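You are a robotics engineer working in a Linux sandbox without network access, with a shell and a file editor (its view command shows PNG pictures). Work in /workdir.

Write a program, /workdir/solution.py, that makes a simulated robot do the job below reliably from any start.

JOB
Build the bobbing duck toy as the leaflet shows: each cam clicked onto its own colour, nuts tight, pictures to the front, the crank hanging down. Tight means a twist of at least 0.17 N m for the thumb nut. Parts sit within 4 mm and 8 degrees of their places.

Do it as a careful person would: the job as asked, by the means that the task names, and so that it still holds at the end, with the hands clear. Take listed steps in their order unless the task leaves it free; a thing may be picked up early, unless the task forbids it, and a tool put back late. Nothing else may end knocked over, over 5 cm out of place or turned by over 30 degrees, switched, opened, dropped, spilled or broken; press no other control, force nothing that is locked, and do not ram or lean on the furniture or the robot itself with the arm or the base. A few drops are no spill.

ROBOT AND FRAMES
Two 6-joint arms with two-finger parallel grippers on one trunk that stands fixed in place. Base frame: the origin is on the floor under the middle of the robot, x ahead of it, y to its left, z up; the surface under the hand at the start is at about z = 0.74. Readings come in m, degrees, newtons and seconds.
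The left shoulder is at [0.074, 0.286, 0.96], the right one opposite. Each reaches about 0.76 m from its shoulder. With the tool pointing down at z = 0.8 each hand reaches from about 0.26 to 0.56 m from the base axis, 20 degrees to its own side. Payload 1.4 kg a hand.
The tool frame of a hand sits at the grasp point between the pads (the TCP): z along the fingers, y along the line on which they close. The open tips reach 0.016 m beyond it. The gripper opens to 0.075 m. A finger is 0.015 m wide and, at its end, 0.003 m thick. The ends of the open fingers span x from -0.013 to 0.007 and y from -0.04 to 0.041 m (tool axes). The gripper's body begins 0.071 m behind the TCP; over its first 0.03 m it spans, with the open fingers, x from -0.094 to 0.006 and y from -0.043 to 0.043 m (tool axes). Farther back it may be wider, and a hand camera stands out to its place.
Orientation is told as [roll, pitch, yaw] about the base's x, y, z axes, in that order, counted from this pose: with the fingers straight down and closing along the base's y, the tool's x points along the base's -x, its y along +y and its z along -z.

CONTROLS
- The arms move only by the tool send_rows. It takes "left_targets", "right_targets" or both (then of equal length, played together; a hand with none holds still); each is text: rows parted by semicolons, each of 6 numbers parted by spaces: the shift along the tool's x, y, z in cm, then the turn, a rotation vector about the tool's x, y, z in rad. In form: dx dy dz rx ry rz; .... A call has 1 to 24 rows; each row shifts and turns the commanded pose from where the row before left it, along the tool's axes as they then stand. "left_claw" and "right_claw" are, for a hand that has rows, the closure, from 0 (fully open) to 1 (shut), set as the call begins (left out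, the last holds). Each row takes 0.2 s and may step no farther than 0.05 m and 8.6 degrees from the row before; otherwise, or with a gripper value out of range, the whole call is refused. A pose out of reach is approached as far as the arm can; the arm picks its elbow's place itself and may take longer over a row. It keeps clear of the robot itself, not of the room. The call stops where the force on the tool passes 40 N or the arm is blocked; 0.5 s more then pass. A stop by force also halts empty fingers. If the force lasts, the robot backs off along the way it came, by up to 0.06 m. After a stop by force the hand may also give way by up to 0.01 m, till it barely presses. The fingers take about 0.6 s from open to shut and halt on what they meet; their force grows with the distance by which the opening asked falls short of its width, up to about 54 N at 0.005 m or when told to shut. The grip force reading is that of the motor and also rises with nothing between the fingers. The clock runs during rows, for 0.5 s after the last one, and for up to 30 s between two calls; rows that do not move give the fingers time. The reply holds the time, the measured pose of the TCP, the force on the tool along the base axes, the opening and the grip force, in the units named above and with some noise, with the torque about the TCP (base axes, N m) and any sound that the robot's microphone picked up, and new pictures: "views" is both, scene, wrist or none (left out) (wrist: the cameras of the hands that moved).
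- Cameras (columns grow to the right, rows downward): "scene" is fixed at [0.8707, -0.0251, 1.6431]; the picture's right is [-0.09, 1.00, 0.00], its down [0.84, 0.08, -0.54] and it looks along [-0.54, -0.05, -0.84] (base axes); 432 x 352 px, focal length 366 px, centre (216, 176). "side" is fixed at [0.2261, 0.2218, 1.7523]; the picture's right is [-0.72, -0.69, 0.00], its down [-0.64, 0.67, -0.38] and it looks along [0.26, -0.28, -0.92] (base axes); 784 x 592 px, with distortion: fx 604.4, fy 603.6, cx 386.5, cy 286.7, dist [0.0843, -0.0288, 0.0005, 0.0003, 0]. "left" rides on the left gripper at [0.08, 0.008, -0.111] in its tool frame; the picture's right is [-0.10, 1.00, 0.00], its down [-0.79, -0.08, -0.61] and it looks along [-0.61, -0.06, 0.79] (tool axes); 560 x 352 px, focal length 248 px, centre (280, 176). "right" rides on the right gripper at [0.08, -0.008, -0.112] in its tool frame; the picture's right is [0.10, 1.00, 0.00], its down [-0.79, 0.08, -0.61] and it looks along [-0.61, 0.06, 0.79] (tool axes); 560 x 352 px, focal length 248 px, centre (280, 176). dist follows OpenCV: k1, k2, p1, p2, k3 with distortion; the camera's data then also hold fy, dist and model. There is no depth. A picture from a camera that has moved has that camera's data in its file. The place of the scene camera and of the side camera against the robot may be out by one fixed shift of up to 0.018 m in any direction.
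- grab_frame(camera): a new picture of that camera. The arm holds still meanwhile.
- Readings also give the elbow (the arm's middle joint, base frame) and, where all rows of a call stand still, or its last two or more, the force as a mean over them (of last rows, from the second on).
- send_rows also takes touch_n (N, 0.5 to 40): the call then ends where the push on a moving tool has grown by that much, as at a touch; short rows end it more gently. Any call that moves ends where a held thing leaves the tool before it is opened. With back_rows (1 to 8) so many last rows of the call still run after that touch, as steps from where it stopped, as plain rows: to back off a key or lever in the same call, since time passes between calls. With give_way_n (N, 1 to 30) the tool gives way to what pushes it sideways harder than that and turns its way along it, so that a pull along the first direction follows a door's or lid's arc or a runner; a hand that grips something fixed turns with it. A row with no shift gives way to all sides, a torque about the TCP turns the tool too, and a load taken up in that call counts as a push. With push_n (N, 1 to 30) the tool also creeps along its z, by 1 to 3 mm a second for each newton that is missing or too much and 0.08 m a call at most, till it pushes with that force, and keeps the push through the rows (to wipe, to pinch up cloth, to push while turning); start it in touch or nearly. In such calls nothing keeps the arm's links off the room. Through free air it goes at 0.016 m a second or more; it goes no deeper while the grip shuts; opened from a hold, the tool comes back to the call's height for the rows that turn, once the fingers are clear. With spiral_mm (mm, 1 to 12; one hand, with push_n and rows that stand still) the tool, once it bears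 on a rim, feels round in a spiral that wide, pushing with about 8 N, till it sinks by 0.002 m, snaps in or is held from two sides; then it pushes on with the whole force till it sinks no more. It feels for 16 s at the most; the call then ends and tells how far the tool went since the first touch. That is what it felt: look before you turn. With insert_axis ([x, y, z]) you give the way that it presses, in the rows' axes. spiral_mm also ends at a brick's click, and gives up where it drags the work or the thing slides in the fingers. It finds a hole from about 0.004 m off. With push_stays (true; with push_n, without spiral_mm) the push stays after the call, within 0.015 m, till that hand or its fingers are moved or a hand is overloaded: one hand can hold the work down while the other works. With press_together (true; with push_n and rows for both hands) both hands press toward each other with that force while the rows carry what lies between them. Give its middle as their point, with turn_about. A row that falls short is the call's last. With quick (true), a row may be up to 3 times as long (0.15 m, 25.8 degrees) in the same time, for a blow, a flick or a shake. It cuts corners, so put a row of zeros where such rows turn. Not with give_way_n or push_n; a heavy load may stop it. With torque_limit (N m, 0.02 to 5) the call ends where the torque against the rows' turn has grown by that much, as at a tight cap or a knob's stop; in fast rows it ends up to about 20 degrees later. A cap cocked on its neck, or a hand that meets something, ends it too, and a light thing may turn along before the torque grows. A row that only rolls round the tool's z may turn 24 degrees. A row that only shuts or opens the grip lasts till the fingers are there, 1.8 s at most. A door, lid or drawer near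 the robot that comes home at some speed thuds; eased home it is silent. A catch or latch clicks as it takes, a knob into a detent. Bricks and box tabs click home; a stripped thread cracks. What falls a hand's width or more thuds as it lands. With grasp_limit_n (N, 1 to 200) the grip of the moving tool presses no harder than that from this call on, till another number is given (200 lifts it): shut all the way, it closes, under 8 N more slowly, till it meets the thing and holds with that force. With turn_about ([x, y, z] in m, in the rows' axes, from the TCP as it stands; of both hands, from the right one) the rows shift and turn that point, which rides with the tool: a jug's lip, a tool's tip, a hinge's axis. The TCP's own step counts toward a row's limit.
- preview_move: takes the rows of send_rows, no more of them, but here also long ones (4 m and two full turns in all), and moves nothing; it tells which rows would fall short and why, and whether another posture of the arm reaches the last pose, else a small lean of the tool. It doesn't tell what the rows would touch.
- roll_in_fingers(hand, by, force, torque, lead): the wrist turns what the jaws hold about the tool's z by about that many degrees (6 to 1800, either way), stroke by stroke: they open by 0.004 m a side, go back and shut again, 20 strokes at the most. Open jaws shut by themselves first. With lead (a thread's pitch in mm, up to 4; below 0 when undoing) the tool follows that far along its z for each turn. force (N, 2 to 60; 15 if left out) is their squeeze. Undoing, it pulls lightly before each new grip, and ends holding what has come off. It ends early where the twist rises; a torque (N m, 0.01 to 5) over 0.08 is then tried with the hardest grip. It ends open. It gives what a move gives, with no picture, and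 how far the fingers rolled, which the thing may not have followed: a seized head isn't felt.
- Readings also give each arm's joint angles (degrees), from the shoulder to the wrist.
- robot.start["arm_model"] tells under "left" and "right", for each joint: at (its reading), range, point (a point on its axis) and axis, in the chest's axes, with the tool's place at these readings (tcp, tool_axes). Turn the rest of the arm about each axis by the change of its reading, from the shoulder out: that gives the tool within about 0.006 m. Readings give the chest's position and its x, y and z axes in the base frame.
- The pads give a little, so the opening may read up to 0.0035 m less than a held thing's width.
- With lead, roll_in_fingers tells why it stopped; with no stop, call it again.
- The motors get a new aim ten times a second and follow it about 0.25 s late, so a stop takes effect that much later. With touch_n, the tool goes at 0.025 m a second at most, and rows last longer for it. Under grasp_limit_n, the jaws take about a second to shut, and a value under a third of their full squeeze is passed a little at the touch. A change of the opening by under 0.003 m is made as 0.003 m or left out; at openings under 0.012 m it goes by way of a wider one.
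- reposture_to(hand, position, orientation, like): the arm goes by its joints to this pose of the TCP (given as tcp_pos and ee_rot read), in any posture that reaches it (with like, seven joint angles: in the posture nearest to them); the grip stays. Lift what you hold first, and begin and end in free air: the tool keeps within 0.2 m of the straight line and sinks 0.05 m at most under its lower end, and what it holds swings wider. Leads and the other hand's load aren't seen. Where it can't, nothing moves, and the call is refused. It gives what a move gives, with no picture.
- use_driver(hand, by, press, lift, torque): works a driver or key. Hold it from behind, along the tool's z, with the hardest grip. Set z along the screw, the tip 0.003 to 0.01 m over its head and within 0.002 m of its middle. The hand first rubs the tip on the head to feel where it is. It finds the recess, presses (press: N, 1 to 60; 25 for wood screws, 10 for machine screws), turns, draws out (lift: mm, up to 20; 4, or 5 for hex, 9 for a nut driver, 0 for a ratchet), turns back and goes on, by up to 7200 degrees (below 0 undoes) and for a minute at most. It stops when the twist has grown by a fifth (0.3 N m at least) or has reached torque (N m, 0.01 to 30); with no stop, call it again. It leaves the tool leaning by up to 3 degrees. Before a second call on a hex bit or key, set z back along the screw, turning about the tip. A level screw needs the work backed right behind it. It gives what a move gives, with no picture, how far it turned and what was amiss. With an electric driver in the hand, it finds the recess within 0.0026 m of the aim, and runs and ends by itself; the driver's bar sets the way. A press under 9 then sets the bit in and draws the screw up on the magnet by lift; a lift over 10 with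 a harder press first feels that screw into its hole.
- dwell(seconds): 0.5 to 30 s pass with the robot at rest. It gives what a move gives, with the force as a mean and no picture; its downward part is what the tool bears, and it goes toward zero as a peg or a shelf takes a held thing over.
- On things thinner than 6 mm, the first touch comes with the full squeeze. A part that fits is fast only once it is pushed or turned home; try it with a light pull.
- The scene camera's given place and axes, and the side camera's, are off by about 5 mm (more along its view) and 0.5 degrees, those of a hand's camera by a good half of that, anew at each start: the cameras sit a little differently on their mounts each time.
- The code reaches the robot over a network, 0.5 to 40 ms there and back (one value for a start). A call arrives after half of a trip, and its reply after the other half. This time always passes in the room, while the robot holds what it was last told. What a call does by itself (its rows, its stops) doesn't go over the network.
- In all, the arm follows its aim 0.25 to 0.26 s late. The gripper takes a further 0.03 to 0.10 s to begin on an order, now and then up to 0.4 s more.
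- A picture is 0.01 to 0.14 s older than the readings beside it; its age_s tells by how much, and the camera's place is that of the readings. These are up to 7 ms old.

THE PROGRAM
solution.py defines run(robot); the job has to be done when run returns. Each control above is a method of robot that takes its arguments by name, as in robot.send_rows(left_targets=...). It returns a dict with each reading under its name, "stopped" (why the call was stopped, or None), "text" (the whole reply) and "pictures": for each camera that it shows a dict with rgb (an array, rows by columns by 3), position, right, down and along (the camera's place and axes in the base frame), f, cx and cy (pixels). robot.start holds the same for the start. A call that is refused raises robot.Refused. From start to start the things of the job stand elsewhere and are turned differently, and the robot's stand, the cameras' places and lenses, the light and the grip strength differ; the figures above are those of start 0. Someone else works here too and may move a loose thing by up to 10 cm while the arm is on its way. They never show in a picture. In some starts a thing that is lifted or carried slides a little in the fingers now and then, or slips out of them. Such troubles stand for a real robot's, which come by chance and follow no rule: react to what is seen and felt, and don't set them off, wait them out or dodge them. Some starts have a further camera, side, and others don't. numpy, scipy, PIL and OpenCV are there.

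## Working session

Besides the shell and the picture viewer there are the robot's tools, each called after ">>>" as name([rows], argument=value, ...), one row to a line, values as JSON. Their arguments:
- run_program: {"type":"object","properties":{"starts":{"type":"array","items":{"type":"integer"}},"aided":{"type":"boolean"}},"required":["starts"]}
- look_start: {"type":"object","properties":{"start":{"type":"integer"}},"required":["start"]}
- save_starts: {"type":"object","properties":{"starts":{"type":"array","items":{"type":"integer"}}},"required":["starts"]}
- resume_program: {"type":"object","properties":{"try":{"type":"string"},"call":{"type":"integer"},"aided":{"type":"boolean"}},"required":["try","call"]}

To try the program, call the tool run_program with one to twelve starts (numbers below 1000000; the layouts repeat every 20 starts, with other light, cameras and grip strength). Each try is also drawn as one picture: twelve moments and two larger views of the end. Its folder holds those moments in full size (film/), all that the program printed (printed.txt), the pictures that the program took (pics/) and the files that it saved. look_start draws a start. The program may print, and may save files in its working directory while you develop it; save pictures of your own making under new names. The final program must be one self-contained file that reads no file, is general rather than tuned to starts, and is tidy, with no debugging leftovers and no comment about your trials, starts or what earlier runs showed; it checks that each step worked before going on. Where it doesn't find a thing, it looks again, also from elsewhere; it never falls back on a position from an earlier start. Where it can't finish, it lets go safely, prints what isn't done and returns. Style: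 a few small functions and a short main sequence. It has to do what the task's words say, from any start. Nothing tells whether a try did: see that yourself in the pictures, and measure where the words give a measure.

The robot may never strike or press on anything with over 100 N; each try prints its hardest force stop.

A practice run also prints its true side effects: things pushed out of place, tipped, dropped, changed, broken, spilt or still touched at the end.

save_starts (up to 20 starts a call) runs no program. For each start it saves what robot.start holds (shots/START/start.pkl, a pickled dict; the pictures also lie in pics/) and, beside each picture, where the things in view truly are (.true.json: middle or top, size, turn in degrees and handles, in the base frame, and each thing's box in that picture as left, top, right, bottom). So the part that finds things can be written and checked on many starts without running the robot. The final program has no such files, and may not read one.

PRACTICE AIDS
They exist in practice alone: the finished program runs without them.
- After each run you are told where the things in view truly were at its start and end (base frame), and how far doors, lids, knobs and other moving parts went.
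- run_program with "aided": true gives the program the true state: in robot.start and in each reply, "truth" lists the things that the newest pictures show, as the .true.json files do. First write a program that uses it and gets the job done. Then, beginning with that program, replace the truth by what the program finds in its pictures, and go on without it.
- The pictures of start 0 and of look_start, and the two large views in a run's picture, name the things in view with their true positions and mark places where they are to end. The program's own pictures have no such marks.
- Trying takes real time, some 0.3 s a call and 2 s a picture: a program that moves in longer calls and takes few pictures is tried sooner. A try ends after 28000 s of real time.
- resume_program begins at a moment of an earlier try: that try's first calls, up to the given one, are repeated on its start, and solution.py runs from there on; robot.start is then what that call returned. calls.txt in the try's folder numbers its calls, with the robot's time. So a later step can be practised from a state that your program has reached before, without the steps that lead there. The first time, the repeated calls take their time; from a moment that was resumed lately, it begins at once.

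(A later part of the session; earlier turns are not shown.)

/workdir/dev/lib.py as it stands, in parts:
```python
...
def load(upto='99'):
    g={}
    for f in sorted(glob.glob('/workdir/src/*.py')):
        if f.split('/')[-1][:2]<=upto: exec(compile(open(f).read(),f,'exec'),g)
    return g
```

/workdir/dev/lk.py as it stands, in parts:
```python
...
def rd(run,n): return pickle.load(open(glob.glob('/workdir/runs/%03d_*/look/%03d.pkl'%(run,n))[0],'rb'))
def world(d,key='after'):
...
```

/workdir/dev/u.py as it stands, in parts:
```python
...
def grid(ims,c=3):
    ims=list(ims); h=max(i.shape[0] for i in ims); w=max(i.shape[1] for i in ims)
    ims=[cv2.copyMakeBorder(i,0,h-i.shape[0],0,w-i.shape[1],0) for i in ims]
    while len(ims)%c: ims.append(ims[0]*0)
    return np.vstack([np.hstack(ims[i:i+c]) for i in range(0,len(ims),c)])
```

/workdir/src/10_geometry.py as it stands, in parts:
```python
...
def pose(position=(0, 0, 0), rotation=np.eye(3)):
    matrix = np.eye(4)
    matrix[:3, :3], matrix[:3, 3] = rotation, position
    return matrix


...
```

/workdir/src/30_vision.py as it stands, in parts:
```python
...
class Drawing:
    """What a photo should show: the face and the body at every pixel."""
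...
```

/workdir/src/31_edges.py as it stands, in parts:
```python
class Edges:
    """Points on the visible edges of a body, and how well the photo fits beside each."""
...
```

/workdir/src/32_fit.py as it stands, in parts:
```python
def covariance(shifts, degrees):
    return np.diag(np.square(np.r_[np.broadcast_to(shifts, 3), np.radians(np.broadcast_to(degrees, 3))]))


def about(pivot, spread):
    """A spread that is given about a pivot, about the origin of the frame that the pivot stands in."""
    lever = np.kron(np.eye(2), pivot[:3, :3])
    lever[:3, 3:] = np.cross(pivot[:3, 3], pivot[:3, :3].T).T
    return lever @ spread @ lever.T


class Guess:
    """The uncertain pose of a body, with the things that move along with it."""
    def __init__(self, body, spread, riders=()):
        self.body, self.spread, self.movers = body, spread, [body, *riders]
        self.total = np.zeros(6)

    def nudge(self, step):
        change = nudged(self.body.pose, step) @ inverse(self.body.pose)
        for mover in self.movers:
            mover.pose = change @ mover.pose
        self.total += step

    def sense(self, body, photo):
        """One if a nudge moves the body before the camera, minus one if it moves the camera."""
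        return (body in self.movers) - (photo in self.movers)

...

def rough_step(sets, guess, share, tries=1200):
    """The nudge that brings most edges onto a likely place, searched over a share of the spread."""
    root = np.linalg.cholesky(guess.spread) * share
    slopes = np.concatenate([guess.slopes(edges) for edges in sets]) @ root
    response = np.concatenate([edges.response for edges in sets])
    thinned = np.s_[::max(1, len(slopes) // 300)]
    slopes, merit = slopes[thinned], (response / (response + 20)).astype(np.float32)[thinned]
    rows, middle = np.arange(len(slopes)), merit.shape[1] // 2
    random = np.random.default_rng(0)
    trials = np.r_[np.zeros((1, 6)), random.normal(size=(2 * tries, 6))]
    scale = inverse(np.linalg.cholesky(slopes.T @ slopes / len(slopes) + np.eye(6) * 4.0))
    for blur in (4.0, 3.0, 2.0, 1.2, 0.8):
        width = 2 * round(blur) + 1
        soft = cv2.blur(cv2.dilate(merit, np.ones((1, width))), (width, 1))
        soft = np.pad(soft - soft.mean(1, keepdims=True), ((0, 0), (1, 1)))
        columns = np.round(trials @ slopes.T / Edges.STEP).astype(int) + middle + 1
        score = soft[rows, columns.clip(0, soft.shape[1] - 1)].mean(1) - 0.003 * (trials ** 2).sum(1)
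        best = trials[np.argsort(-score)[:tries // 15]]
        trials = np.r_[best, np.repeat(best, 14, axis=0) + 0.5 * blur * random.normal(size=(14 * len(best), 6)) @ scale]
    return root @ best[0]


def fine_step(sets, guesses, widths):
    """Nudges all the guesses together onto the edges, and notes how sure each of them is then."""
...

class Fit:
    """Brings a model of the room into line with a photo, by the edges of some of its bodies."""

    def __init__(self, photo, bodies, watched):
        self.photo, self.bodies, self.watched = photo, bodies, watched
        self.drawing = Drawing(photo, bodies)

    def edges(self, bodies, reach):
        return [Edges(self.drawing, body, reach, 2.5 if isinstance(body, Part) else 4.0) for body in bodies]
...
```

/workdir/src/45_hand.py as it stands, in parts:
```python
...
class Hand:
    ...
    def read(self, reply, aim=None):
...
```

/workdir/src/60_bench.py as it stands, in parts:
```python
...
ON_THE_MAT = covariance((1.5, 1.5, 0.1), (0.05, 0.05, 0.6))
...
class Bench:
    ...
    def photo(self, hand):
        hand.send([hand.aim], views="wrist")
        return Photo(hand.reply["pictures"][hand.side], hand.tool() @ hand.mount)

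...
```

```bash
cd /workdir; cat src/50_planning.py src/60_bench.py src/70_handling.py dev/hooks.py dev/lib.py dev/lk.py exp/e4.py exp/e7.py
```

```text
# ------------------------------------------------------------------ planning

MAP_CORNER, MAP_SIZE = np.array([-400, -600]), (800, 1200)
MARGINS = (0, 1, 2, 3, 5, 7, 10, 14)
ROOMY = MARGINS[-1]
WAYS_OUT = [Z] + [turn(Z, heading) @ turn(Y, lean) @ Z for lean in (25, 50) for heading in range(0, 360, 45)]


@functools.lru_cache(maxsize=None)
def gripper_cloud(opening):
    fingers = [cloud_of(FINGERS[side]) + side * opening / 2 * Y for side in FINGERS]
    return np.concatenate(fingers + [PALM.cloud(7), WRIST.cloud(9)])


def upward_faces(bodies):
    """The faces that look up, from the lowest to the highest: height, outline on the map and paint."""
    faces = []
    for body in bodies:
        corners = apply(body.pose, body.shape.corners)
        for i in np.flatnonzero(body.shape.normals @ body.pose[2, :3] > 0.05):
            loop = corners[body.shape.loops[i][0]]
            outline = np.round((loop[:, :2] - MAP_CORNER)[:, ::-1] * 16).astype(np.int32)
            faces.append((loop[:, 2].max(), outline, body.shape.paints[i]))
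    return sorted(faces, key=lambda face: face[0])


class Relief:
    """The height of whatever stands on the table, to keep a hand that comes from above clear of it."""

    def __init__(self, bodies):
        heights = np.zeros(MAP_SIZE, np.float32)
        for height, outline, _ in upward_faces(bodies):
            cv2.fillPoly(heights, [outline], float(height), shift=4)
        self.layers = {margin: cv2.dilate(heights, cv2.getStructuringElement(cv2.MORPH_ELLIPSE, (2 * margin + 1,) * 2))
                       + margin for margin in MARGINS}

    def shortfall(self, points, margin):
        """How much higher the points would have to be to keep that margin."""
        i, j = np.round(points[:, :2] - MAP_CORNER).astype(int).clip(0, np.subtract(MAP_SIZE, 1)).T
        return (self.layers[margin][i, j] - points[:, 2]).max()

    def clearance(self, points):
        kept = list(itertools.takewhile(lambda margin: self.shortfall(points, margin) <= 0, MARGINS))
        return kept[-1] if kept else -1


def grasps(part):
    """All the ways to hold a part: the rank of the grip, the tool's pose in the part's frame, and the width."""
    for (rank, (point, closing, width)), sign, angle in itertools.product(enumerate(part.grips), (1, -1), range(-180, 180, 10)):
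        across = sign * np.array(closing, float)
        along = turn(across, angle) @ (across * across[2] - Z)
        along /= np.linalg.norm(along)
        yield rank, pose(point, np.c_[np.cross(across, along), across, along]) @ pose(-PAD), width
# --------------------------------------------------------------------- bench

ON_THE_MAT = covariance((1.5, 1.5, 0.1), (0.05, 0.05, 0.6))
PLAY = covariance((0.6, 0.6, 0.4), (1.2, 1.2, 1.2))
IN_FINGERS = covariance((1.5, 0.4, 1.5), (1.2, 2.5, 1.2))


class Trouble(Exception):
    """A step did not work out."""


def greenness(rgb):
    rgb = np.asarray(rgb, np.float32)
    return np.clip(np.log((rgb[..., 1] + 10) / (rgb[..., 0] + 10)) / 0.2, -1, 1)


def upper_hull(heights):
    """The lowest curve that bends only downwards and lies over all the heights."""
    index = np.arange(len(heights))
    hull = np.array(heights, float)
    for i, j in itertools.combinations(index, 2):
        hull[i:j + 1] = np.maximum(hull[i:j + 1], np.interp(index[i:j + 1], (i, j), (heights[i], heights[j])))
    return hull


class Bench:
    """The two hands and what is known of the things before them."""

    def __init__(self, robot):
        self.calibration = Calibration()
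        self.hands = [Hand(robot, side, self.calibration) for side in SIDE]
        self.mat = Body("mat", Shape().box(np.mean(MAT_X), 0, np.ptp(MAT_X), np.ptp(MAT_Y), -3, 0, "mat"), np.eye(4))
        self.racks = Body("racks", racks_shape(), np.eye(4))
        self.leaflet = Body("leaflet", Shape().box(300, 0, 180, 500, 0, 80, "card").box(315, 0, 150, 500, 80, 320, "card"), np.eye(4))
        self.base = Body("base", base_shape(), np.eye(4))
        self.parts = kit_parts()

    def bodies(self):
        return [self.mat, self.racks, self.base] + [part for part in self.parts if part.pose is not None]

    def relief(self, *without):
        shelf = Body("shelf", shelf_shape(), inverse(self.calibration.kit))
        return Relief([body for body in self.bodies() + [self.leaflet, shelf] if body not in without])

    def mounted(self):
        return [part for part in self.parts if part.mounted]

    # Looking

    def photo(self, hand):
        hand.send([hand.aim], views="wrist")
        return Photo(hand.reply["pictures"][hand.side], hand.tool() @ hand.mount)

    def fit_mount(self, hand, photo):
        """Finds from the fingers in a photo how the camera sits on the hand."""
        gripper = hand.bodies()
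        before = photo.pose
        guess = Guess(photo, hand.mount_spread)
        fit = Fit(photo, self.bodies() + gripper, gripper[1:]).run([guess])
        if fit.share(*gripper[1:]) > 0.6:
            hand.mount, hand.mount_spread = hand.mount @ inverse(before) @ photo.pose, guess.doubt * 4
        photo.pose = hand.tool() @ hand.mount

    def fit(self, hand, photo, subjects=(), spread=None):
        """Fits the camera, the base and the subjects, each a body and its spread, to a photo."""
        gripper = hand.bodies()
        carried = [hand.held] if hand.held else []
        if spread is None:
            spread = self.calibration.tool_spread(hand.side, hand.joints)
        tool = Guess(gripper[0], spread, [photo, *gripper[1:], *carried])
        guesses = [tool, Guess(self.base, ON_THE_MAT, self.mounted())] + [Guess(*subject) for subject in subjects]
        watched = [self.mat, self.racks, self.base] + [subject[0] for subject in subjects]
        before = {body: body.pose for body in self.bodies()}
        fit = Fit(photo, self.bodies() + gripper, watched).run(guesses)
        fit.guesses = {guess.body: guess for guess in guesses}
        fit.sound = fit.share(self.racks, self.base, *watched[3:]) > 0.45
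        if not fit.sound:
            for body, place in before.items():
                body.pose = place
            return fit
        self.calibration.update(hand.side, hand.joints, gripper[0].pose, tool.doubt)
        if hand.held:
            hand.grasp = inverse(hand.held.pose) @ gripper[0].pose
        return fit

    def look(self, hand, *subjects):
        return self.fit(hand, self.photo(hand), subjects)

    def match_mat(self, hand, photo):
        """Moves a photo's pose over the table to where the green of the mat matches best."""
        cell = 4
        spots = np.moveaxis(np.mgrid[-400:400:cell, -600:600:cell, 0:1], 0, -1)[:, :, 0]
        pixels = photo.project(spots)
        seen = (apply(inverse(photo.pose), spots)[..., 2] > NEAR) & (np.abs(pixels - photo.centre) < photo.centre).all(-1)
        ground = greenness(photo.colours(pixels)) * seen * (Drawing(photo, hand.bodies()).face_at(pixels) == 0)
        plan = np.full(MAP_SIZE, -1, np.float32)
        for _, outline, paint in upward_faces(self.bodies()):
            cv2.fillPoly(plan, [outline], float(greenness(PAINTS[paint])), shift=4)
        plan = plan[::cell, ::cell]
        plan[np.abs(spots[..., 0] + 10) > 200] = plan[np.abs(spots[..., 1]) > 430] = 0
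        padded = np.pad(ground.astype(np.float32), 60)
        matches = []
        for yaw in range(-30, 31, 2):
            turned = cv2.warpAffine(plan, cv2.getRotationMatrix2D((150, 100), yaw, 1), plan.shape[::-1])
            _, score, _, (j, i) = cv2.minMaxLoc(cv2.matchTemplate(padded, turned, cv2.TM_CCORR))
            matches.append((score, (i - 60) * cell, (j - 60) * cell, yaw))
        _, x, y, yaw = max(matches)
        return pose((x, y, 0), turn(Z, yaw))

    def find_kit(self, hand):
        """Finds the kit in this hand's camera, from one place after another."""
        for x, y in ((320, 150), (300, 60), (340, 250), (280, 200)):
            place = pose((x, y * SIDE[hand.side], 950), turn(Y, -8) @ POINTING_DOWN)
            hand.follow(joint_steps(hand.joints, joints_for(hand.side, place)))
            photo = self.photo(hand)
            self.fit_mount(hand, photo)
            tool = inverse(self.match_mat(hand, photo)) @ hand.tool()
            self.calibration.update(hand.side, hand.joints, tool, self.calibration.tool_spread(hand.side, hand.joints) * 0.9)
            photo.pose = hand.tool() @ hand.mount
            if self.fit(hand, photo, spread=about(pose(hand.tool()[2, 3] * Z), covariance((5, 5, 8), (2.5, 2.5, 1.5)))).sound:
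                return
        raise Trouble("the kit was not found")

    # Moving

    def way_out(self, hand, tool, relief):
        """The nearest pose with room all round, along a straight way that never gets tighter."""
        points = apply(tool, hand.cloud())
        first = relief.clearance(points)
        best, shift = (first, 0), np.zeros(3)
        for direction in WAYS_OUT:
            room = first
            for distance in range(5, 200, 5):
                cost = distance * (1 if direction is Z else 1.6)
                before, room = room, relief.clearance(points + distance * direction)
                if (ROOMY, -cost) <= best or room < before or hand.leeway(shifted(tool, distance * direction)) < -1:
                    break
                if (room, -cost) > best:
                    best, shift = (room, -cost), distance * direction
        return shifted(tool, shift)

    def way_over(self, hand, start, end, relief):
        """Joint angles that lead up from the start, over everything in between, and down to the end."""
        route = [start] + joint_steps(start, end, 1.5)
        lifts = np.zeros(len(route))
        for _ in range(6):
            path = [raised(hand.side, joints, lift) for joints, lift in zip(route, lifts)]
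            short = [relief.shortfall(apply(self.calibration.tool(hand.side, joints), hand.cloud()), ROOMY) for joints in path]
            if max(short) < 1:
                break
            lifts = upper_hull(lifts + np.maximum(short, 0))
        rise, sink = ([raised(hand.side, route[k], lift) for lift in np.arange(0, lifts[k], 15)] for k in (0, -1))
        return rise + path + sink[::-1], (len(rise), len(rise) + len(path) - 1)

    def travel(self, hand, joints, relief):
        """Moves out of where the hand is, and over everything to the joint angles."""
        out = self.way_out(hand, hand.tool(), relief)
        leaving = [hand.joints] + [hand.joints_at(tool) for tool in between(hand.tool(), out, 8)]
        path, corners = self.way_over(hand, leaving[-1], joints, relief)
        corners = [len(leaving) + i for i in (0, *corners)]
        if not hand.follow(thinned(hand.side, leaving + path, corners)):
            raise Trouble(f"the {hand.side} arm was stopped: {hand.reply['stopped'] or 'out of reach'}")

    def come_near(self, hand, target):
        """Brings a hand to the nearest roomy place by a target, with the other hand out of the way."""
        for other in self.hands:
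            if other is not hand:
                self.park(other)
        relief = self.relief(hand.held)
        self.travel(hand, hand.joints_at(self.way_out(hand, target, relief)), relief)

    def park(self, hand):
        rest = joints_for(hand.side, pose((300, 420 * SIDE[hand.side], 990), turn(Y, -10) @ POINTING_DOWN))
        if np.abs(hand.joints - rest).max() > 0.1:
            self.travel(hand, rest, self.relief(hand.held))
# ------------------------------------------------------------------ handling

SPARE_OPENING = 14.0


class Plan:
    """One way to carry a part: the hand, its pose on the part, and where the part is to go."""

    def __init__(self, hand, grasp, width, goal):
        self.hand, self.grasp, self.width, self.goal = hand, grasp, width, goal

    def opening(self):
        return min(self.width + SPARE_OPENING, FULL_OPENING)


def plans_for(bench, part, goals, depth):
    """The ways to take a part from where it is to one of the goals, the best first."""
    here = bench.relief()
    there = bench.relief(part)
    rated = []
    for rank, grasp, width in grasps(part):
        taking = part.pose @ grasp
        if taking[2, 2] > -0.5:
            continue
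        room = None
        for hand, goal in itertools.product(bench.hands, goals):
            placing = goal @ grasp
            leeway = min(hand.leeway(shifted(tool, lift * Z)) for tool, top in ((taking, 25), (placing, depth + 8)) for lift in (0, top))
            if leeway < 0 or placing[2, 2] > -0.5:
                continue
            plan = Plan(hand, grasp, width, goal)
            if room is None:
                room = here.clearance(apply(taking, gripper_cloud(round(plan.opening()))))
            least = min(room - 1, there.clearance(apply(placing, gripper_cloud(round(min(width + 6, FULL_OPENING))))))
            if least >= 1:
                lean = np.degrees(np.arccos(-max(taking[2, 2], placing[2, 2]).clip(-1, 1)))
                rated.append((min(leeway, 8) + 1.5 * min(least, 5) - 0.06 * lean - 3 * rank, plan))
    return [plan for _, plan in sorted(rated, key=lambda pair: -pair[0])]
# ---- development harness (not part of the final program)
import sys, os, time, pickle, traceback
np.set_printoptions(precision=2, suppress=True, linewidth=200)
_LOG = None; _N = [0]; _T0 = time.time(); _BENCH = [None]; _CALLS = [0]; _NOW = [0.0]
def log(*a):
    print('[%d %.0f]' % (_CALLS[0], _NOW[0]), *a, file=_LOG, flush=True)
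def p6(m): return '(%.1f %.1f %.1f | %.1f %.1f %.1f)' % (*m[:3, 3], *np.degrees(rotvec(m)))
def d6(a, b):
    r = b[:3, :3] @ a[:3, :3].T
    return '(%.1f %.1f %.1f | %.1f %.1f %.1f)' % (*(b[:3, 3] - a[:3, 3]), *np.degrees(rotvec(r)))
def overlay(fit, s=2):
    im = cv2.resize(fit.photo.rgb[..., ::-1].astype(np.uint8), None, fx=s, fy=s, interpolation=cv2.INTER_CUBIC)
    for e in fit.edges(fit.watched, 3):
        if len(e.points):
            for p, k in zip(e.pixels, e.found()):
                cv2.circle(im, tuple(int(v) for v in np.round(((p + .5) * s - .5) * 8)), 8, (255, 0, 255) if k else (0, 0, 255), -1, cv2.LINE_AA, 3)
    return im
_fit = Bench.fit
def _logged_fit(self, hand, photo, subjects=(), spread=None):
    before = hand.tool(); poses = {b: b.pose for b in self.bodies()}; grasp = hand.grasp; t = time.process_time()
    start = dict(f=photo.focal, call=_CALLS[0], kit=self.calibration.kit, rgb=photo.rgb.astype(np.uint8), camera=photo.pose, side=hand.side, width=hand.width, mount=hand.mount, joints=hand.joints, poses={b.name: b.pose for b in self.bodies()}, held=hand.held and hand.held.name,
                 subjects=[(s[0].name, s[1]) for s in subjects], spread=self.calibration.tool_spread(hand.side, hand.joints) if spread is None else spread, mounted=[p.name for p in self.mounted()])
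    fit = _fit(self, hand, photo, subjects, spread)
    _N[0] += 1; n = _N[0]
    start.update(after={b.name: b.pose for b in self.bodies()}, camera_after=photo.pose, sound=fit.sound)
    os.makedirs('look', exist_ok=True); pickle.dump(start, open('look/%03d.pkl' % n, 'wb'))
    if fit.sound: cv2.imwrite('look/%03d.jpg' % n, overlay(fit), [1, 88])
    else: cv2.imwrite('look/%03d.jpg' % n, cv2.resize(start['rgb'][..., ::-1], None, fx=2, fy=2), [1, 88])
    text = ' ; '.join('%s %.2f/%d %s' % (b.name, fit.share(b), len(fit.found[b]), '' if b in (self.mat, self.racks) else ('grasp' + p6(hand.grasp and None or inverse(grasp) @ hand.grasp) if False else d6(poses[b], b.pose))) for b in fit.watched)
    log('LOOK', n, hand.side[0], 'ok' if fit.sound else 'BAD', 'tool', d6(before, hand.tool()), text, '%.1fs' % (time.process_time() - t))
    return fit
Bench.fit = _logged_fit
_REC = []
_send = Hand.send
def _logged_send(self, aims, **options):
    before = self.joints; ok = _send(self, aims, **options); r = self.reply; s = self.side
    _REC.append(dict(call=_CALLS[0], side=s, aims=np.array(aims), before=before, joints=self.joints, force=r[s + '_ft_force'], mean=r.get(s + '_mean force'), torque=r[s + '_wrist_torque'], width=self.width, grip=r[s + '_finger_force'], ok=ok, held=self.held and self.held.name, tool=self.tool(), options=options))
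    return ok
Hand.send = _logged_send
def snap(name, hand, bench=None):
    hand.send([hand.aim], views='wrist'); p = hand.reply['pictures'][hand.side]
    pickle.dump(dict(picture=p, camera=hand.tool() @ hand.mount, tool=hand.tool(), width=hand.width, grasp=hand.grasp), open(name + '.pkl', 'wb')); cv2.imwrite(name + '.png', p['rgb'][..., ::-1])
class _Robot:
    def __init__(self, robot): self._r = robot; self.start = robot.start
    def __getattr__(self, name):
        f = getattr(self._r, name)
        if not callable(f) or isinstance(f, type): return f
        def call(*a, **k):
            r = f(*a, **k); _CALLS[0] += 1; _NOW[0] = r.get('time', _NOW[0])
            if 'out of reach' in r.get('text', ''): log('SHORT', [l for l in r['text'].split('\n') if 'out of reach' in l])
            if r.get('stopped'): log('STOPPED', name, r['stopped'])
            extra = [l for l in r.get('text', '').split('\n') if any(w in l.lower() for w in ('sound', 'heard', 'click', 'thud', 'crack'))]
            if extra: log('SOUND', extra)
            return r
        return call
def checkpoint(bench, tag):
    robots = [h.robot for h in bench.hands]; replies = [h.reply for h in bench.hands]
    for h in bench.hands: h.robot = None; h.reply = {k: v for k, v in h.reply.items() if k != 'pictures'}
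    state = dict(cal=bench.calibration.__dict__, hands=[{k: (v.name if isinstance(v, Body) else v) for k, v in h.__dict__.items() if k != 'calibration'} for h in bench.hands],
                 bodies={b.name: {k: v for k, v in b.__dict__.items() if k in ('pose', 'mounted', 'goal')} for b in [bench.base] + bench.parts}, calls=_CALLS[0], n=_N[0])
    os.makedirs('ck', exist_ok=True); pickle.dump(state, open('ck/%d.pkl' % _CALLS[0], 'wb'))
    for h, r, y in zip(bench.hands, robots, replies): h.robot = r; h.reply = y
    log('CHECKPOINT', tag, 'call', _CALLS[0])
def restore(robot, path):
    state = pickle.load(open(path, 'rb')); init = Hand.__init__
    Hand.__init__ = lambda self, robot, side, calibration: setattr(self, 'calibration', calibration)
    bench = Bench(robot); Hand.__init__ = init
    bench.calibration.__dict__.update(state['cal']); named = {b.name: b for b in [bench.base] + bench.parts}
    for name, d in state['bodies'].items():
        d = dict(d); d.pop('goal', None); named[name].__dict__.update(d)
    for h, d in zip(bench.hands, state['hands']):
        h.__dict__.update(d); h.robot = robot; h.held = named.get(h.held)
    _CALLS[0] = state['calls']; _N[0] = state['n']
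    return bench
def part(bench, name): return next(p for p in bench.parts if p.name == name)
_main = globals().get('run')
def run(robot):
    global _LOG
    _LOG = open('log.txt', 'w')
    try: (globals().get('experiment') or _main)(_Robot(robot))
    except Exception:
        log(traceback.format_exc()); print(traceback.format_exc()[-600:])
    pickle.dump(_REC, open('sends.pkl', 'wb'))
    log('END real %.0f cpu %.0f' % (time.time() - _T0, time.process_time()))
import glob,sys,pickle,time
sys.path.insert(0,'/workdir/dev')
def load(upto='99'):
    g={}
    for f in sorted(glob.glob('/workdir/src/*.py')):
        if f.split('/')[-1][:2]<=upto: exec(compile(open(f).read(),f,'exec'),g)
    return g
"""lk.py RUN N [x0 y0 x1 y1 scale] : zoom of a look with the fitted model's edge points"""
from lib import *; from view import *; import glob
G=load(); globals().update(G)
np.set_printoptions(precision=2,suppress=True,linewidth=200)
def rd(run,n): return pickle.load(open(glob.glob('/workdir/runs/%03d_*/look/%03d.pkl'%(run,n))[0],'rb'))
def world(d,key='after'):
    B={p.name:p for p in kit_parts()}
    B['mat']=Body('mat',Shape().box(np.mean(MAT_X),0,np.ptp(MAT_X),np.ptp(MAT_Y),-3,0,'mat')); B['racks']=Body('racks',racks_shape()); B['base']=Body('base',base_shape())
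    for k,b in B.items(): b.pose=d[key].get(k)
    B={k:b for k,b in B.items() if b.pose is not None}
    ph=Photo(dict(rgb=d['rgb'],f=d.get('f',248.),cx=280,cy=176),d['camera_after' if key=='after' else 'camera']); tool=ph.pose@inverse(d['mount'])
    B['palm']=Body('palm',PALM,tool)
    for s,sh in FINGERS.items(): B['finger %d'%s]=Body('finger %d'%s,sh,tool@pose(s*d['width']/2*Y))
    return ph,B
def show(ph,B,box,s,names=None,gamma=1,dots=True):
    im=zoom(ph.rgb,*box,s,0,gamma)
    if dots:
        D=Drawing(ph,list(B.values()))
        for k,b in B.items():
            if names and k not in names or k in('mat','palm'): continue
            e=Edges(D,b,3,2.5)
            if len(e.points):
                for p,ok in zip(e.pixels,e.found()): cv2.circle(im,tuple(int(v) for v in np.round(((p+.5-box[:2])*s-.5)*8)),8,(255,0,255) if ok else (0,0,255),-1,cv2.LINE_AA,3)
    return im
def box_of(ph,body,pad=12):
    p=ph.project(apply(body.pose,body.shape.corners)); lo=np.maximum(p.min(0)-pad,0); hi=np.minimum(p.max(0)+pad,(560,352)); return tuple(int(v) for v in (*lo,*hi))
if __name__=='__main__':
    ims=[]
    for a in sys.argv[2].split(','):
        d=rd(int(sys.argv[1]),int(a)); ph,B=world(d)
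        if len(sys.argv)>5: box=tuple(map(int,sys.argv[3:7])); s=float(sys.argv[7])
        else: box=box_of(ph,B[sys.argv[3] if len(sys.argv)>3 else d['subjects'][0][0]],16); s=min(500/(box[2]-box[0]),500/(box[3]-box[1]))
        ims+=[show(ph,B,box,s)] if ',' in sys.argv[2] else [show(ph,B,box,s,dots=False),show(ph,B,box,s)]
    cv2.imwrite('/workdir/tmp/a.png',grid(ims,min(len(ims),3)))
def near(b,h,tf,*subjects):
    b.come_near(h,tf()); b.look(h,*subjects)
    while np.linalg.norm(h.miss(tf(),PAD)[0])>45:
        h.line(between(h.tool(),tf(),2)[0]); b.look(h,*subjects)
    h.line(tf(),8)
def pick(b,p,plan,force=40):
    h=plan.hand
    h.set_opening(plan.opening())
    near(b,h,lambda:shifted(p.pose@plan.grasp,14*Z),(p,PLAY)); b.look(h,(p,PLAY)); T=p.pose@plan.grasp
    h.line(T,6); log('at grasp',*h.miss(T,PAD)); h.settle(T); log('settled',*h.miss(T,PAD))
    h.set_opening(0,grasp_limit_n=force); log('width',h.width,h.reply[h.side+'_finger_force'])
    b.look(h,(p,PLAY))
    h.held,h.grasp=p,inverse(p.pose)@h.tool()
    h.line(shifted(h.tool(),20*Z),5); log('lifted width',h.width)
    b.look(h,(p,IN_FINGERS))
def experiment(robot):
    b=Bench(robot); L,R=b.hands
    b.park(R); b.find_kit(L)
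    p=b.parts[1]; t=time.process_time()
    plan=plans_for(b,p,[b.base.pose@p.goal@s for s in p.symmetries],p.depth)[0]; log('plan',plan.hand.side,p6(plan.grasp),plan.width,p6(plan.goal),time.process_time()-t)
    h=plan.hand; pick(b,p,plan); checkpoint(b,'held')
    rel=inverse(b.base.pose)@plan.goal
    def target(up,off=(0,0)): return b.base.pose@pose((*off,up))@rel@h.grasp
    def tip(): return apply(inverse(h.grasp),(0,0,-TAB))
    def where():
        P=inverse(b.base.pose)@p.pose; return '%s %s'%(apply(P,(0,0,-TAB))-apply(rel,(0,0,-TAB)),np.degrees(rotvec(P[:3,:3]@rel[:3,:3].T)))
    near(b,h,lambda:target(p.depth+5),(p,IN_FINGERS)); log('hover',where())
    log(h.settle(target(p.depth+3),tip()),where()); b.look(h,(p,IN_FINGERS*.1)); log(where()); checkpoint(b,'hover')
    for off in ((0,0),(0,0),(0,0),(0,1),(0,-1),(1,0),(-1,0),(0,2),(0,-2),(2,0),(-2,0),(0,4)):
        ok=h.settle(target(p.depth+2,off),tip(),0.5); log('TRY',off,ok,where())
        T0=h.tool(); q0=h.joints
        h.line(shifted(T0,-6*Z),2); log('  down 6',where())
        h.send([h.joints_at(shifted(T0,-12*Z))+h.lead(h.joints_at(shifted(T0,-12*Z))-q0)]*2); log('  down 12',where())
        if off==(0,4):
            for d in ((0,0,-20),(0,0,-30),(8,0,-30),(-8,0,-30),(0,8,-30),(0,-8,-30),(0,0,-40)): h.send([h.joints_at(shifted(T0,d))]*3); log('  down',d,where(),h.reply['left_ft_force'])
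        h.line(target(p.depth+4),4); b.look(h,(p,IN_FINGERS*.1))
def experiment(robot):
    b=Bench(robot); L,R=b.hands
    b.park(L); b.find_kit(R)
    for p in ((-60,-270,130),(20,-270,110)):
        b.come_near(R,pose(p,turn(Y,-5)@POINTING_DOWN)); b.look(R)
    b.park(R); b.find_kit(L)
    for p,t in (((-90,270,90),-5),((-30,270,60),-30)):
        b.come_near(L,pose(p,turn(Y,t)@POINTING_DOWN)); b.look(L)
```

View /workdir/start0/pics/000_scene.png

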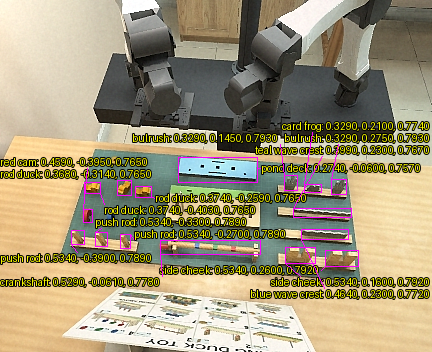

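View /workdir/start0/pics/000_side.png

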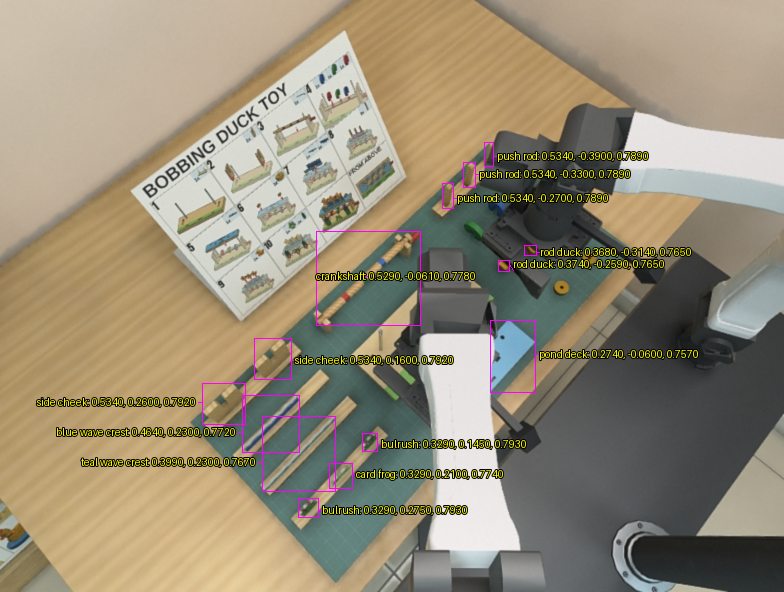

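```bash
cd /workdir; ls runs | tail -20; for s in 8 12; do cat runs/022_start$s/log.txt; done; cat dev/view.py dev/u.py dev/feas.py
```

```text
007_start0
008_start1
009_start0
010_start0
011_start0
012_start0
013_start0
014_start0
015_start0
016_start0
017_start0
018_start0
019_start0
020_start0
021_start0
022_start12
022_start15
022_start18
022_start3
022_start8
[5 10] LOOK 1 r ok tool (22.8 15.8 8.4 | -3.0 4.3 -1.8) mat 0.25/856  ; racks 0.65/277  ; base 0.66/339 (-1.4 -2.7 0.0 | -0.0 -0.0 0.9) 0.3s
[7 14] LOOK 2 r BAD tool (0.0 0.0 0.0 | 0.0 0.0 0.0) mat 0.07/691  ; racks 0.20/108  ; base 0.36/302 (0.0 0.0 0.0 | 0.0 0.0 0.0) 0.2s
[9 17] LOOK 3 r BAD tool (0.0 0.0 0.0 | 0.0 0.0 0.0) mat 0.16/689  ; racks 0.24/102  ; base 0.34/211 (0.0 0.0 0.0 | 0.0 0.0 0.0) 0.2s
[12 27] LOOK 4 l ok tool (7.5 -8.6 -2.8 | 1.2 0.7 1.8) mat 0.96/449  ; racks 0.97/384  ; base 0.97/367 (1.2 2.7 0.0 | -0.0 -0.0 -0.9) 0.3s
[14 30] LOOK 5 l ok tool (5.5 -0.1 -0.1 | 0.1 0.0 -0.1) mat 0.95/436  ; racks 0.98/378  ; base 0.97/281 (0.0 0.0 0.0 | 0.0 -0.0 -0.0) 0.2s
[16 34] LOOK 6 l ok tool (-1.0 -2.6 0.2 | -1.0 0.2 -0.4) mat 0.95/166  ; racks 0.97/354  ; base 0.95/202 (0.1 0.3 0.0 | -0.0 -0.0 0.0) 0.3s
[16 34] END real 25 cpu 4
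[5 9] LOOK 1 r ok tool (4.9 11.9 0.3 | -1.1 -1.0 0.5) mat 0.79/779  ; racks 0.96/306  ; base 0.96/425 (-0.2 -0.0 0.1 | 0.0 -0.0 -0.0) 0.4s
[7 14] LOOK 2 r ok tool (-0.2 2.7 0.5 | 0.5 -0.4 0.1) mat 0.81/691  ; racks 0.93/103  ; base 0.95/290 (-0.1 -0.3 0.0 | 0.0 -0.0 -0.0) 0.3s
[9 17] LOOK 3 r ok tool (-0.2 -0.3 -0.0 | -0.0 -0.1 -0.0) mat 0.81/700  ; racks 0.92/106  ; base 0.96/196 (0.3 -0.2 0.0 | -0.0 -0.0 -0.2) 0.2s
[12 26] LOOK 4 l ok tool (32.8 -12.8 3.3 | 1.8 6.4 4.5) mat 0.42/508  ; racks 0.75/394  ; base 0.24/367 (1.5 -1.1 0.0 | 0.0 0.0 0.4) 0.3s
[14 29] LOOK 5 l ok tool (1.8 -2.2 -2.5 | 0.7 0.7 0.8) mat 0.42/487  ; racks 0.80/365  ; base 0.54/280 (1.6 -0.1 0.0 | -0.0 -0.0 -0.0) 0.2s
[16 33] LOOK 6 l ok tool (-0.4 -3.3 -1.8 | -0.7 -0.2 0.3) mat 0.57/194  ; racks 0.79/362  ; base 0.65/238 (-2.8 3.5 0.0 | -0.0 -0.0 1.0) 0.2s
[16 33] END real 24 cpu 4
import sys; sys.path.insert(0,'/workdir/dev')
from u import *
def zoom(rgb,x0,y0,x1,y1,s,ticks=10,gamma=1.0):
    im=np.ascontiguousarray(rgb[y0:y1,x0:x1,::-1]).astype(np.uint8)
    if gamma!=1: im=(255*(im/255.)**gamma).astype(np.uint8)
    im=cv2.resize(im,None,fx=s,fy=s,interpolation=cv2.INTER_CUBIC)
    if ticks:
        for x in range(-(-x0//ticks)*ticks,x1,ticks):
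            u=int((x-x0+.5)*s); cv2.line(im,(u,0),(u,6),(255,0,255))
            if x%(2*ticks)==0: cv2.putText(im,str(x),(u-10,16),0,0.35,(255,0,255))
        for y in range(-(-y0//ticks)*ticks,y1,ticks):
            v=int((y-y0+.5)*s); cv2.line(im,(0,v),(6,v),(255,0,255))
            if y%(2*ticks)==0: cv2.putText(im,str(y),(8,v+4),0,0.35,(255,0,255))
    return im
import pickle,cv2,numpy as np
np.set_printoptions(precision=4,suppress=True,linewidth=170)
def camR(c): 
    R=np.c_[c['right'],c['down'],c['along']]; u,_,v=np.linalg.svd(R); return u@v
def rect(c,z,x0,x1,y0,y1,res,R=None,p=None):
    R=camR(c) if R is None else R; p=c['position'] if p is None else p
    xs=np.arange(x1,x0,-res); ys=np.arange(y1,y0,-res)
    X,Y=np.meshgrid(xs,ys,indexing='ij'); P=(np.stack([X,Y,X*0+z],-1)-p)@R
    a,b=P[...,0]/P[...,2],P[...,1]/P[...,2]
    if 'dist' in c:
        r2=a*a+b*b; k=1+c['dist'][0]*r2+c['dist'][1]*r2*r2; a=a*k;b=b*k
    return cv2.remap(c['rgb'][...,::-1],(a*c['f']+c['cx']-.5).astype('f4'),(b*c['f']+c['cy']-.5).astype('f4'),cv2.INTER_CUBIC)
def grid(ims,c=3):
    ims=list(ims); h=max(i.shape[0] for i in ims); w=max(i.shape[1] for i in ims)
    ims=[cv2.copyMakeBorder(i,0,h-i.shape[0],0,w-i.shape[1],0) for i in ims]
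    while len(ims)%c: ims.append(ims[0]*0)
    return np.vstack([np.hstack(ims[i:i+c]) for i in range(0,len(ims),c)])
from lib import *
G=load('59'); globals().update(G)
np.set_printoptions(precision=1,suppress=True,linewidth=200)
def world():
    parts=kit_parts(); B={p.name:p for p in parts}
    for c,y in(('red',-335),('blue',-270),('green',-205)): B[c+' cam'].pose=pose((50,y,CAMS[c][2]-CAMS[c][1]))
    B['left nut'].pose=pose((-135,-225,0)); B['right nut'].pose=pose((-135,-305,0))
    for c,y in zip(SEATS,(-200,-270,-340)): B[c+" cam's duck"].pose=pose((-35,y,0))
    return parts,[Body('racks',racks_shape(),np.eye(4)),Body('base',base_shape(),np.eye(4))]
parts,fixed=world()
centres=[(359,-110),(359,-60),(359,90),(409,-60),(409,40),(459,-60),(459,-10)]
print(centres)
for p in parts:
    r0=Relief(fixed+parts); start=p.pose; p.pose=p.goal; r1=Relief(fixed+parts)
    C=[]
    for g,w in grasps(p):
        if (start@g)[2,2]>-.45: continue
        c0=r0.clearance(apply(start@g,gripper_cloud(min(75,w+14))))
        if c0<2: continue
        for s in p.symmetries[:4] if p.kind!='nut' else p.symmetries:
            c1=r1.clearance(apply(p.goal@s@g,gripper_cloud(min(75,w+6))))
            if c1>=1: C.append((g,w,s,c0,c1))
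    out=[]
    for c in centres:
        K=pose((*c,749)); best=(-99,)
        for h in SIDE:
            for g,w,s,c0,c1 in C:
                l=min(joint_leeway(joints_for(h,K@shifted(t,(0,0,z)))) for t,up in((start@g,25),(p.goal@s@g,p.depth+8)) for z in(0,up))
                tilt=np.degrees(np.arccos(-(start@g)[2,2]))
                sc=min(l,10)-tilt*.02
                if sc>best[0]: best=(sc,h[0],round(l),round(w),round(tilt),c0,c1)
        out.append('%s L%3d w%2d t%2d c%d/%d'%best[1:] if len(best)>1 else 'none')
    print('%-16s'%p.name,' | '.join(out))
```

```bash
cd /workdir; python3 - <<'E'
import re
s=open('src/32_fit.py').read()
i=s.index('class Fit:')
s=s[:i]+'''class View:
    """A photo, and a model of the room that is brought into line with it by the edges of its bodies."""

    def __init__(self, photo, bodies):
        self.photo, self.bodies, self.found = photo, bodies, {}
        self.random = np.random.default_rng(0)
        self.redraw()

    def redraw(self):
        self.drawing = Drawing(self.photo, self.bodies)

    def edges(self, bodies, reach):
        return [Edges(self.drawing, body, reach, 2.5 if isinstance(body, Part) else 4.0) for body in bodies]

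    def share(self, *bodies):
        """The share of the bodies' edges that the photo bore out at their last fit."""
        found = np.concatenate([self.found[body] for body in bodies])
        return found.sum() / (len(found) + 5)

    def roughly(self, guess, watched):
        bodies = [body for body in watched if guess.sense(body, self.photo)]
        slopes = np.concatenate([guess.slopes(edges) for edges in self.edges(bodies, 1)])
        if len(slopes) < 12:
            return
        scatter = np.sqrt(np.percentile(((slopes @ guess.spread) * slopes).sum(1), 80))
        for share in (1.0, 0.4, 0.15):
            if scatter * share > 1.2:
                sets = self.edges(bodies, int(np.clip(3 * scatter * share, 7, 40)))
                if sum(len(edges.points) for edges in sets) >= 12:
                    guess.nudge(rough_step(sets, guess, share, self.random))
                    self.redraw()

    def attempt(self, guesses, watched):
        self.redraw()
        for guess in guesses:
            self.roughly(guess, watched)
        for reach, widths in ((5, (1.8, 1.1)), (3, (1.0, 0.6))):
            fine_step(self.edges(watched, reach), guesses, widths)
            self.redraw()
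        self.found = self.found | {edges.body: edges.found() for edges in self.edges(watched, 3)}
        return np.mean([self.share(*watched), self.share(*watched[-2:])])

    def fit(self, guesses, watched, least, tries=1):
        """Keeps the best of some attempts if it bears out enough of the edges; else nothing is changed."""
        before, best = [guess.state() for guess in guesses], None
        for _ in range(tries):
            share = self.attempt(guesses, watched)
            if best is None or share > best[0]:
                best = share, self.found, [guess.state() for guess in guesses]
            if best[0] > least + 0.12:
                break
            for guess, state in zip(guesses, best[2]):
                guess.restore(state)
            guesses[0].nudge(self.random.multivariate_normal(np.zeros(6), 0.5 * guesses[0].spread))
        share, self.found, after = best
        for guess, state in zip(guesses, after if share > least else before):
            guess.restore(state)
        self.redraw()
        return share > least
'''
s=s.replace('''        self.total = np.zeros(6)

    def nudge''','''        self.total, self.doubt = np.zeros(6), spread

    def state(self):
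        return [mover.pose for mover in self.movers], self.total, self.doubt

    def restore(self, state):
        poses, self.total, self.doubt = state
        for mover, place in zip(self.movers, poses):
            mover.pose = place

    def nudge''').replace('self.total += step','self.total = self.total + step')
s=s.replace('def rough_step(sets, guess, share, tries=1200):','def rough_step(sets, guess, share, random, tries=1200):').replace('    random = np.random.default_rng(0)\n    trials','    trials')
open('src/32_fit.py','w').write(s)
s=open('dev/lk.py').read()
s=s.replace("def rd(run,n): return pickle.load(open(glob.glob('/workdir/runs/%03d_*/look/%03d.pkl'%(run,n))[0],'rb'))",
"def rdir(run):\n    r,_,s=str(run).partition(':'); return sorted(glob.glob('/workdir/runs/%03d_start%s'%(int(r),s or '*')))[0]\ndef rd(run,n): return pickle.load(open(rdir(run)+'/look/%03d.pkl'%n,'rb'))").replace("rd(int(sys.argv[1]),","rd(sys.argv[1],")
open('dev/lk.py','w').write(s)
E
cat > dev/t1.py <<'E'
from lk import *
rng=np.random.default_rng(1)
for st in (3,8,12,15,18):
  for n in (1,4):
    d=rd('22:%d'%st,n); out=[]
    for k in range(4):
        ph,B=world(d,'poses'); B['base'].pose=np.eye(4)
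        g=[B['palm'],B['finger 1'],B['finger -1']]
        sp=about(pose(g[0].pose[2,3]*Z),covariance((6,6,8),(3.5,3.5,2)))
        G0=Guess(g[0],sp,[ph,*g[1:]])
        if k: G0.nudge(rng.multivariate_normal(np.zeros(6),sp*.5)); G0.total*=0
        t=time.process_time(); v=View(ph,list(B.values())); W=[B['mat'],B['racks'],B['base']]
        ok=v.fit([G0,Guess(B['base'],ON_THE_MAT)],W,0.75,12)
        out.append('%d %.2f %.2f %.2f %.1fs'%(ok,*[v.share(b) for b in W],time.process_time()-t))
    print(st,n,' | '.join(out),flush=True)
E
cd dev; python3 t1.py
```

```text
3 1 1 0.90 0.96 0.96 0.6s | 1 0.90 0.96 0.96 0.5s | 1 0.90 0.96 0.96 0.5s | 1 0.90 0.96 0.96 0.5s
3 4 1 0.91 0.97 0.98 0.6s | 1 0.91 0.97 0.98 0.6s | 1 0.91 0.97 0.98 0.6s | 1 0.91 0.97 0.98 0.6s
8 1 1 0.69 0.96 0.97 0.6s | 1 0.69 0.96 0.97 2.9s | 1 0.69 0.96 0.97 0.6s | 1 0.69 0.96 0.97 0.6s
8 4 1 0.96 0.97 0.96 0.6s | 1 0.96 0.98 0.96 0.7s | 1 0.96 0.98 0.96 0.7s | 1 0.96 0.98 0.97 0.7s
12 1 1 0.79 0.96 0.96 0.6s | 1 0.79 0.96 0.96 0.6s | 1 0.79 0.96 0.96 0.6s | 1 0.79 0.96 0.96 0.6s
12 4 1 0.93 0.96 0.96 0.7s | 1 0.93 0.96 0.96 0.6s | 1 0.94 0.98 0.97 0.6s | 1 0.93 0.96 0.96 0.6s
15 1 1 0.91 0.97 0.97 0.5s | 1 0.91 0.97 0.97 0.5s | 1 0.91 0.97 0.97 0.5s | 1 0.91 0.97 0.97 1.5s
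15 4 1 0.92 0.97 0.96 0.6s | 1 0.92 0.97 0.96 0.6s | 1 0.92 0.97 0.96 0.6s | 1 0.92 0.97 0.96 0.5s
18 1 1 0.85 0.95 0.96 0.5s | 1 0.85 0.95 0.96 0.5s | 1 0.85 0.95 0.96 0.5s | 1 0.85 0.95 0.96 0.6s
18 4 1 0.80 0.97 0.95 0.7s | 1 0.80 0.97 0.95 0.7s | 1 0.80 0.97 0.96 0.6s | 1 0.80 0.97 0.95 0.6s
```

```bash
cd /workdir/dev; cat > t2.py <<'E'
from lk import *
def refit(run,n):
    d=rd(run,n); ph,B=world(d,'poses'); B['base'].pose=np.eye(4)
    g=[B['palm'],B['finger 1'],B['finger -1']]
    G0=Guess(g[0],about(pose(g[0].pose[2,3]*Z),covariance((8,8,8),(3.5,3.5,2))),[ph,*g[1:]])
    v=View(ph,list(B.values())); W=[B['mat'],B['racks'],B['base']]
    ok=v.fit([G0,Guess(B['base'],ON_THE_MAT)],W,0.75,20); return v,B,ok
if __name__=='__main__':
    S={}
    for st in (3,8,12,15,18):
        for n in range(1,7):
            v,B,ok=refit('22:%d'%st,n); d=rd('22:%d'%st,n); d['camera_after']=v.photo.pose; d['after']={k:b.pose for k,b in B.items()}
            pickle.dump(d,open(rdir('22:%d'%st)+'/look/%03d.pkl'%n,'wb')); print(st,n,ok,['%.2f'%v.share(B[k]) for k in('mat','racks','base')])
    cv2.imwrite('../tmp/a.png',grid([rd('22:%d'%st,n)['rgb'][...,::-1] for st in (8,18) for n in (1,2)],2))
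E
python3 t2.py | awk '{printf "%s ; ", $0} END {print ""}'
```

```text
3 1 True ['0.90', '0.96', '0.96'] ; 3 2 True ['0.87', '0.95', '0.96'] ; 3 3 True ['0.86', '0.93', '0.97'] ; 3 4 True ['0.91', '0.97', '0.98'] ; 3 5 True ['0.96', '0.98', '0.97'] ; 3 6 True ['0.95', '0.99', '0.97'] ; 8 1 True ['0.69', '0.96', '0.97'] ; 8 2 True ['0.71', '0.80', '0.96'] ; 8 3 True ['0.68', '0.92', '0.95'] ; 8 4 True ['0.96', '0.97', '0.96'] ; 8 5 True ['0.95', '0.98', '0.97'] ; 8 6 True ['0.94', '0.97', '0.95'] ; 12 1 True ['0.79', '0.96', '0.96'] ; 12 2 True ['0.81', '0.92', '0.96'] ; 12 3 True ['0.81', '0.92', '0.96'] ; 12 4 True ['0.93', '0.96', '0.96'] ; 12 5 True ['0.95', '0.97', '0.97'] ; 12 6 True ['0.95', '0.97', '0.97'] ; 15 1 True ['0.91', '0.97', '0.97'] ; 15 2 True ['0.88', '0.95', '0.97'] ; 15 3 True ['0.87', '0.94', '0.97'] ; 15 4 True ['0.92', '0.97', '0.96'] ; 15 5 True ['0.94', '0.97', '0.97'] ; 15 6 True ['0.95', '0.98', '0.95'] ; 18 1 True ['0.85', '0.95', '0.96'] ; 18 2 True ['0.87', '0.92', '0.97'] ; 18 3 True ['0.86', '0.94', '0.97'] ; 18 4 True ['0.80', '0.97', '0.95'] ; 18 5 True ['0.89', '0.96', '0.95'] ; 18 6 True ['0.91', '0.96', '0.91'] ; 
```

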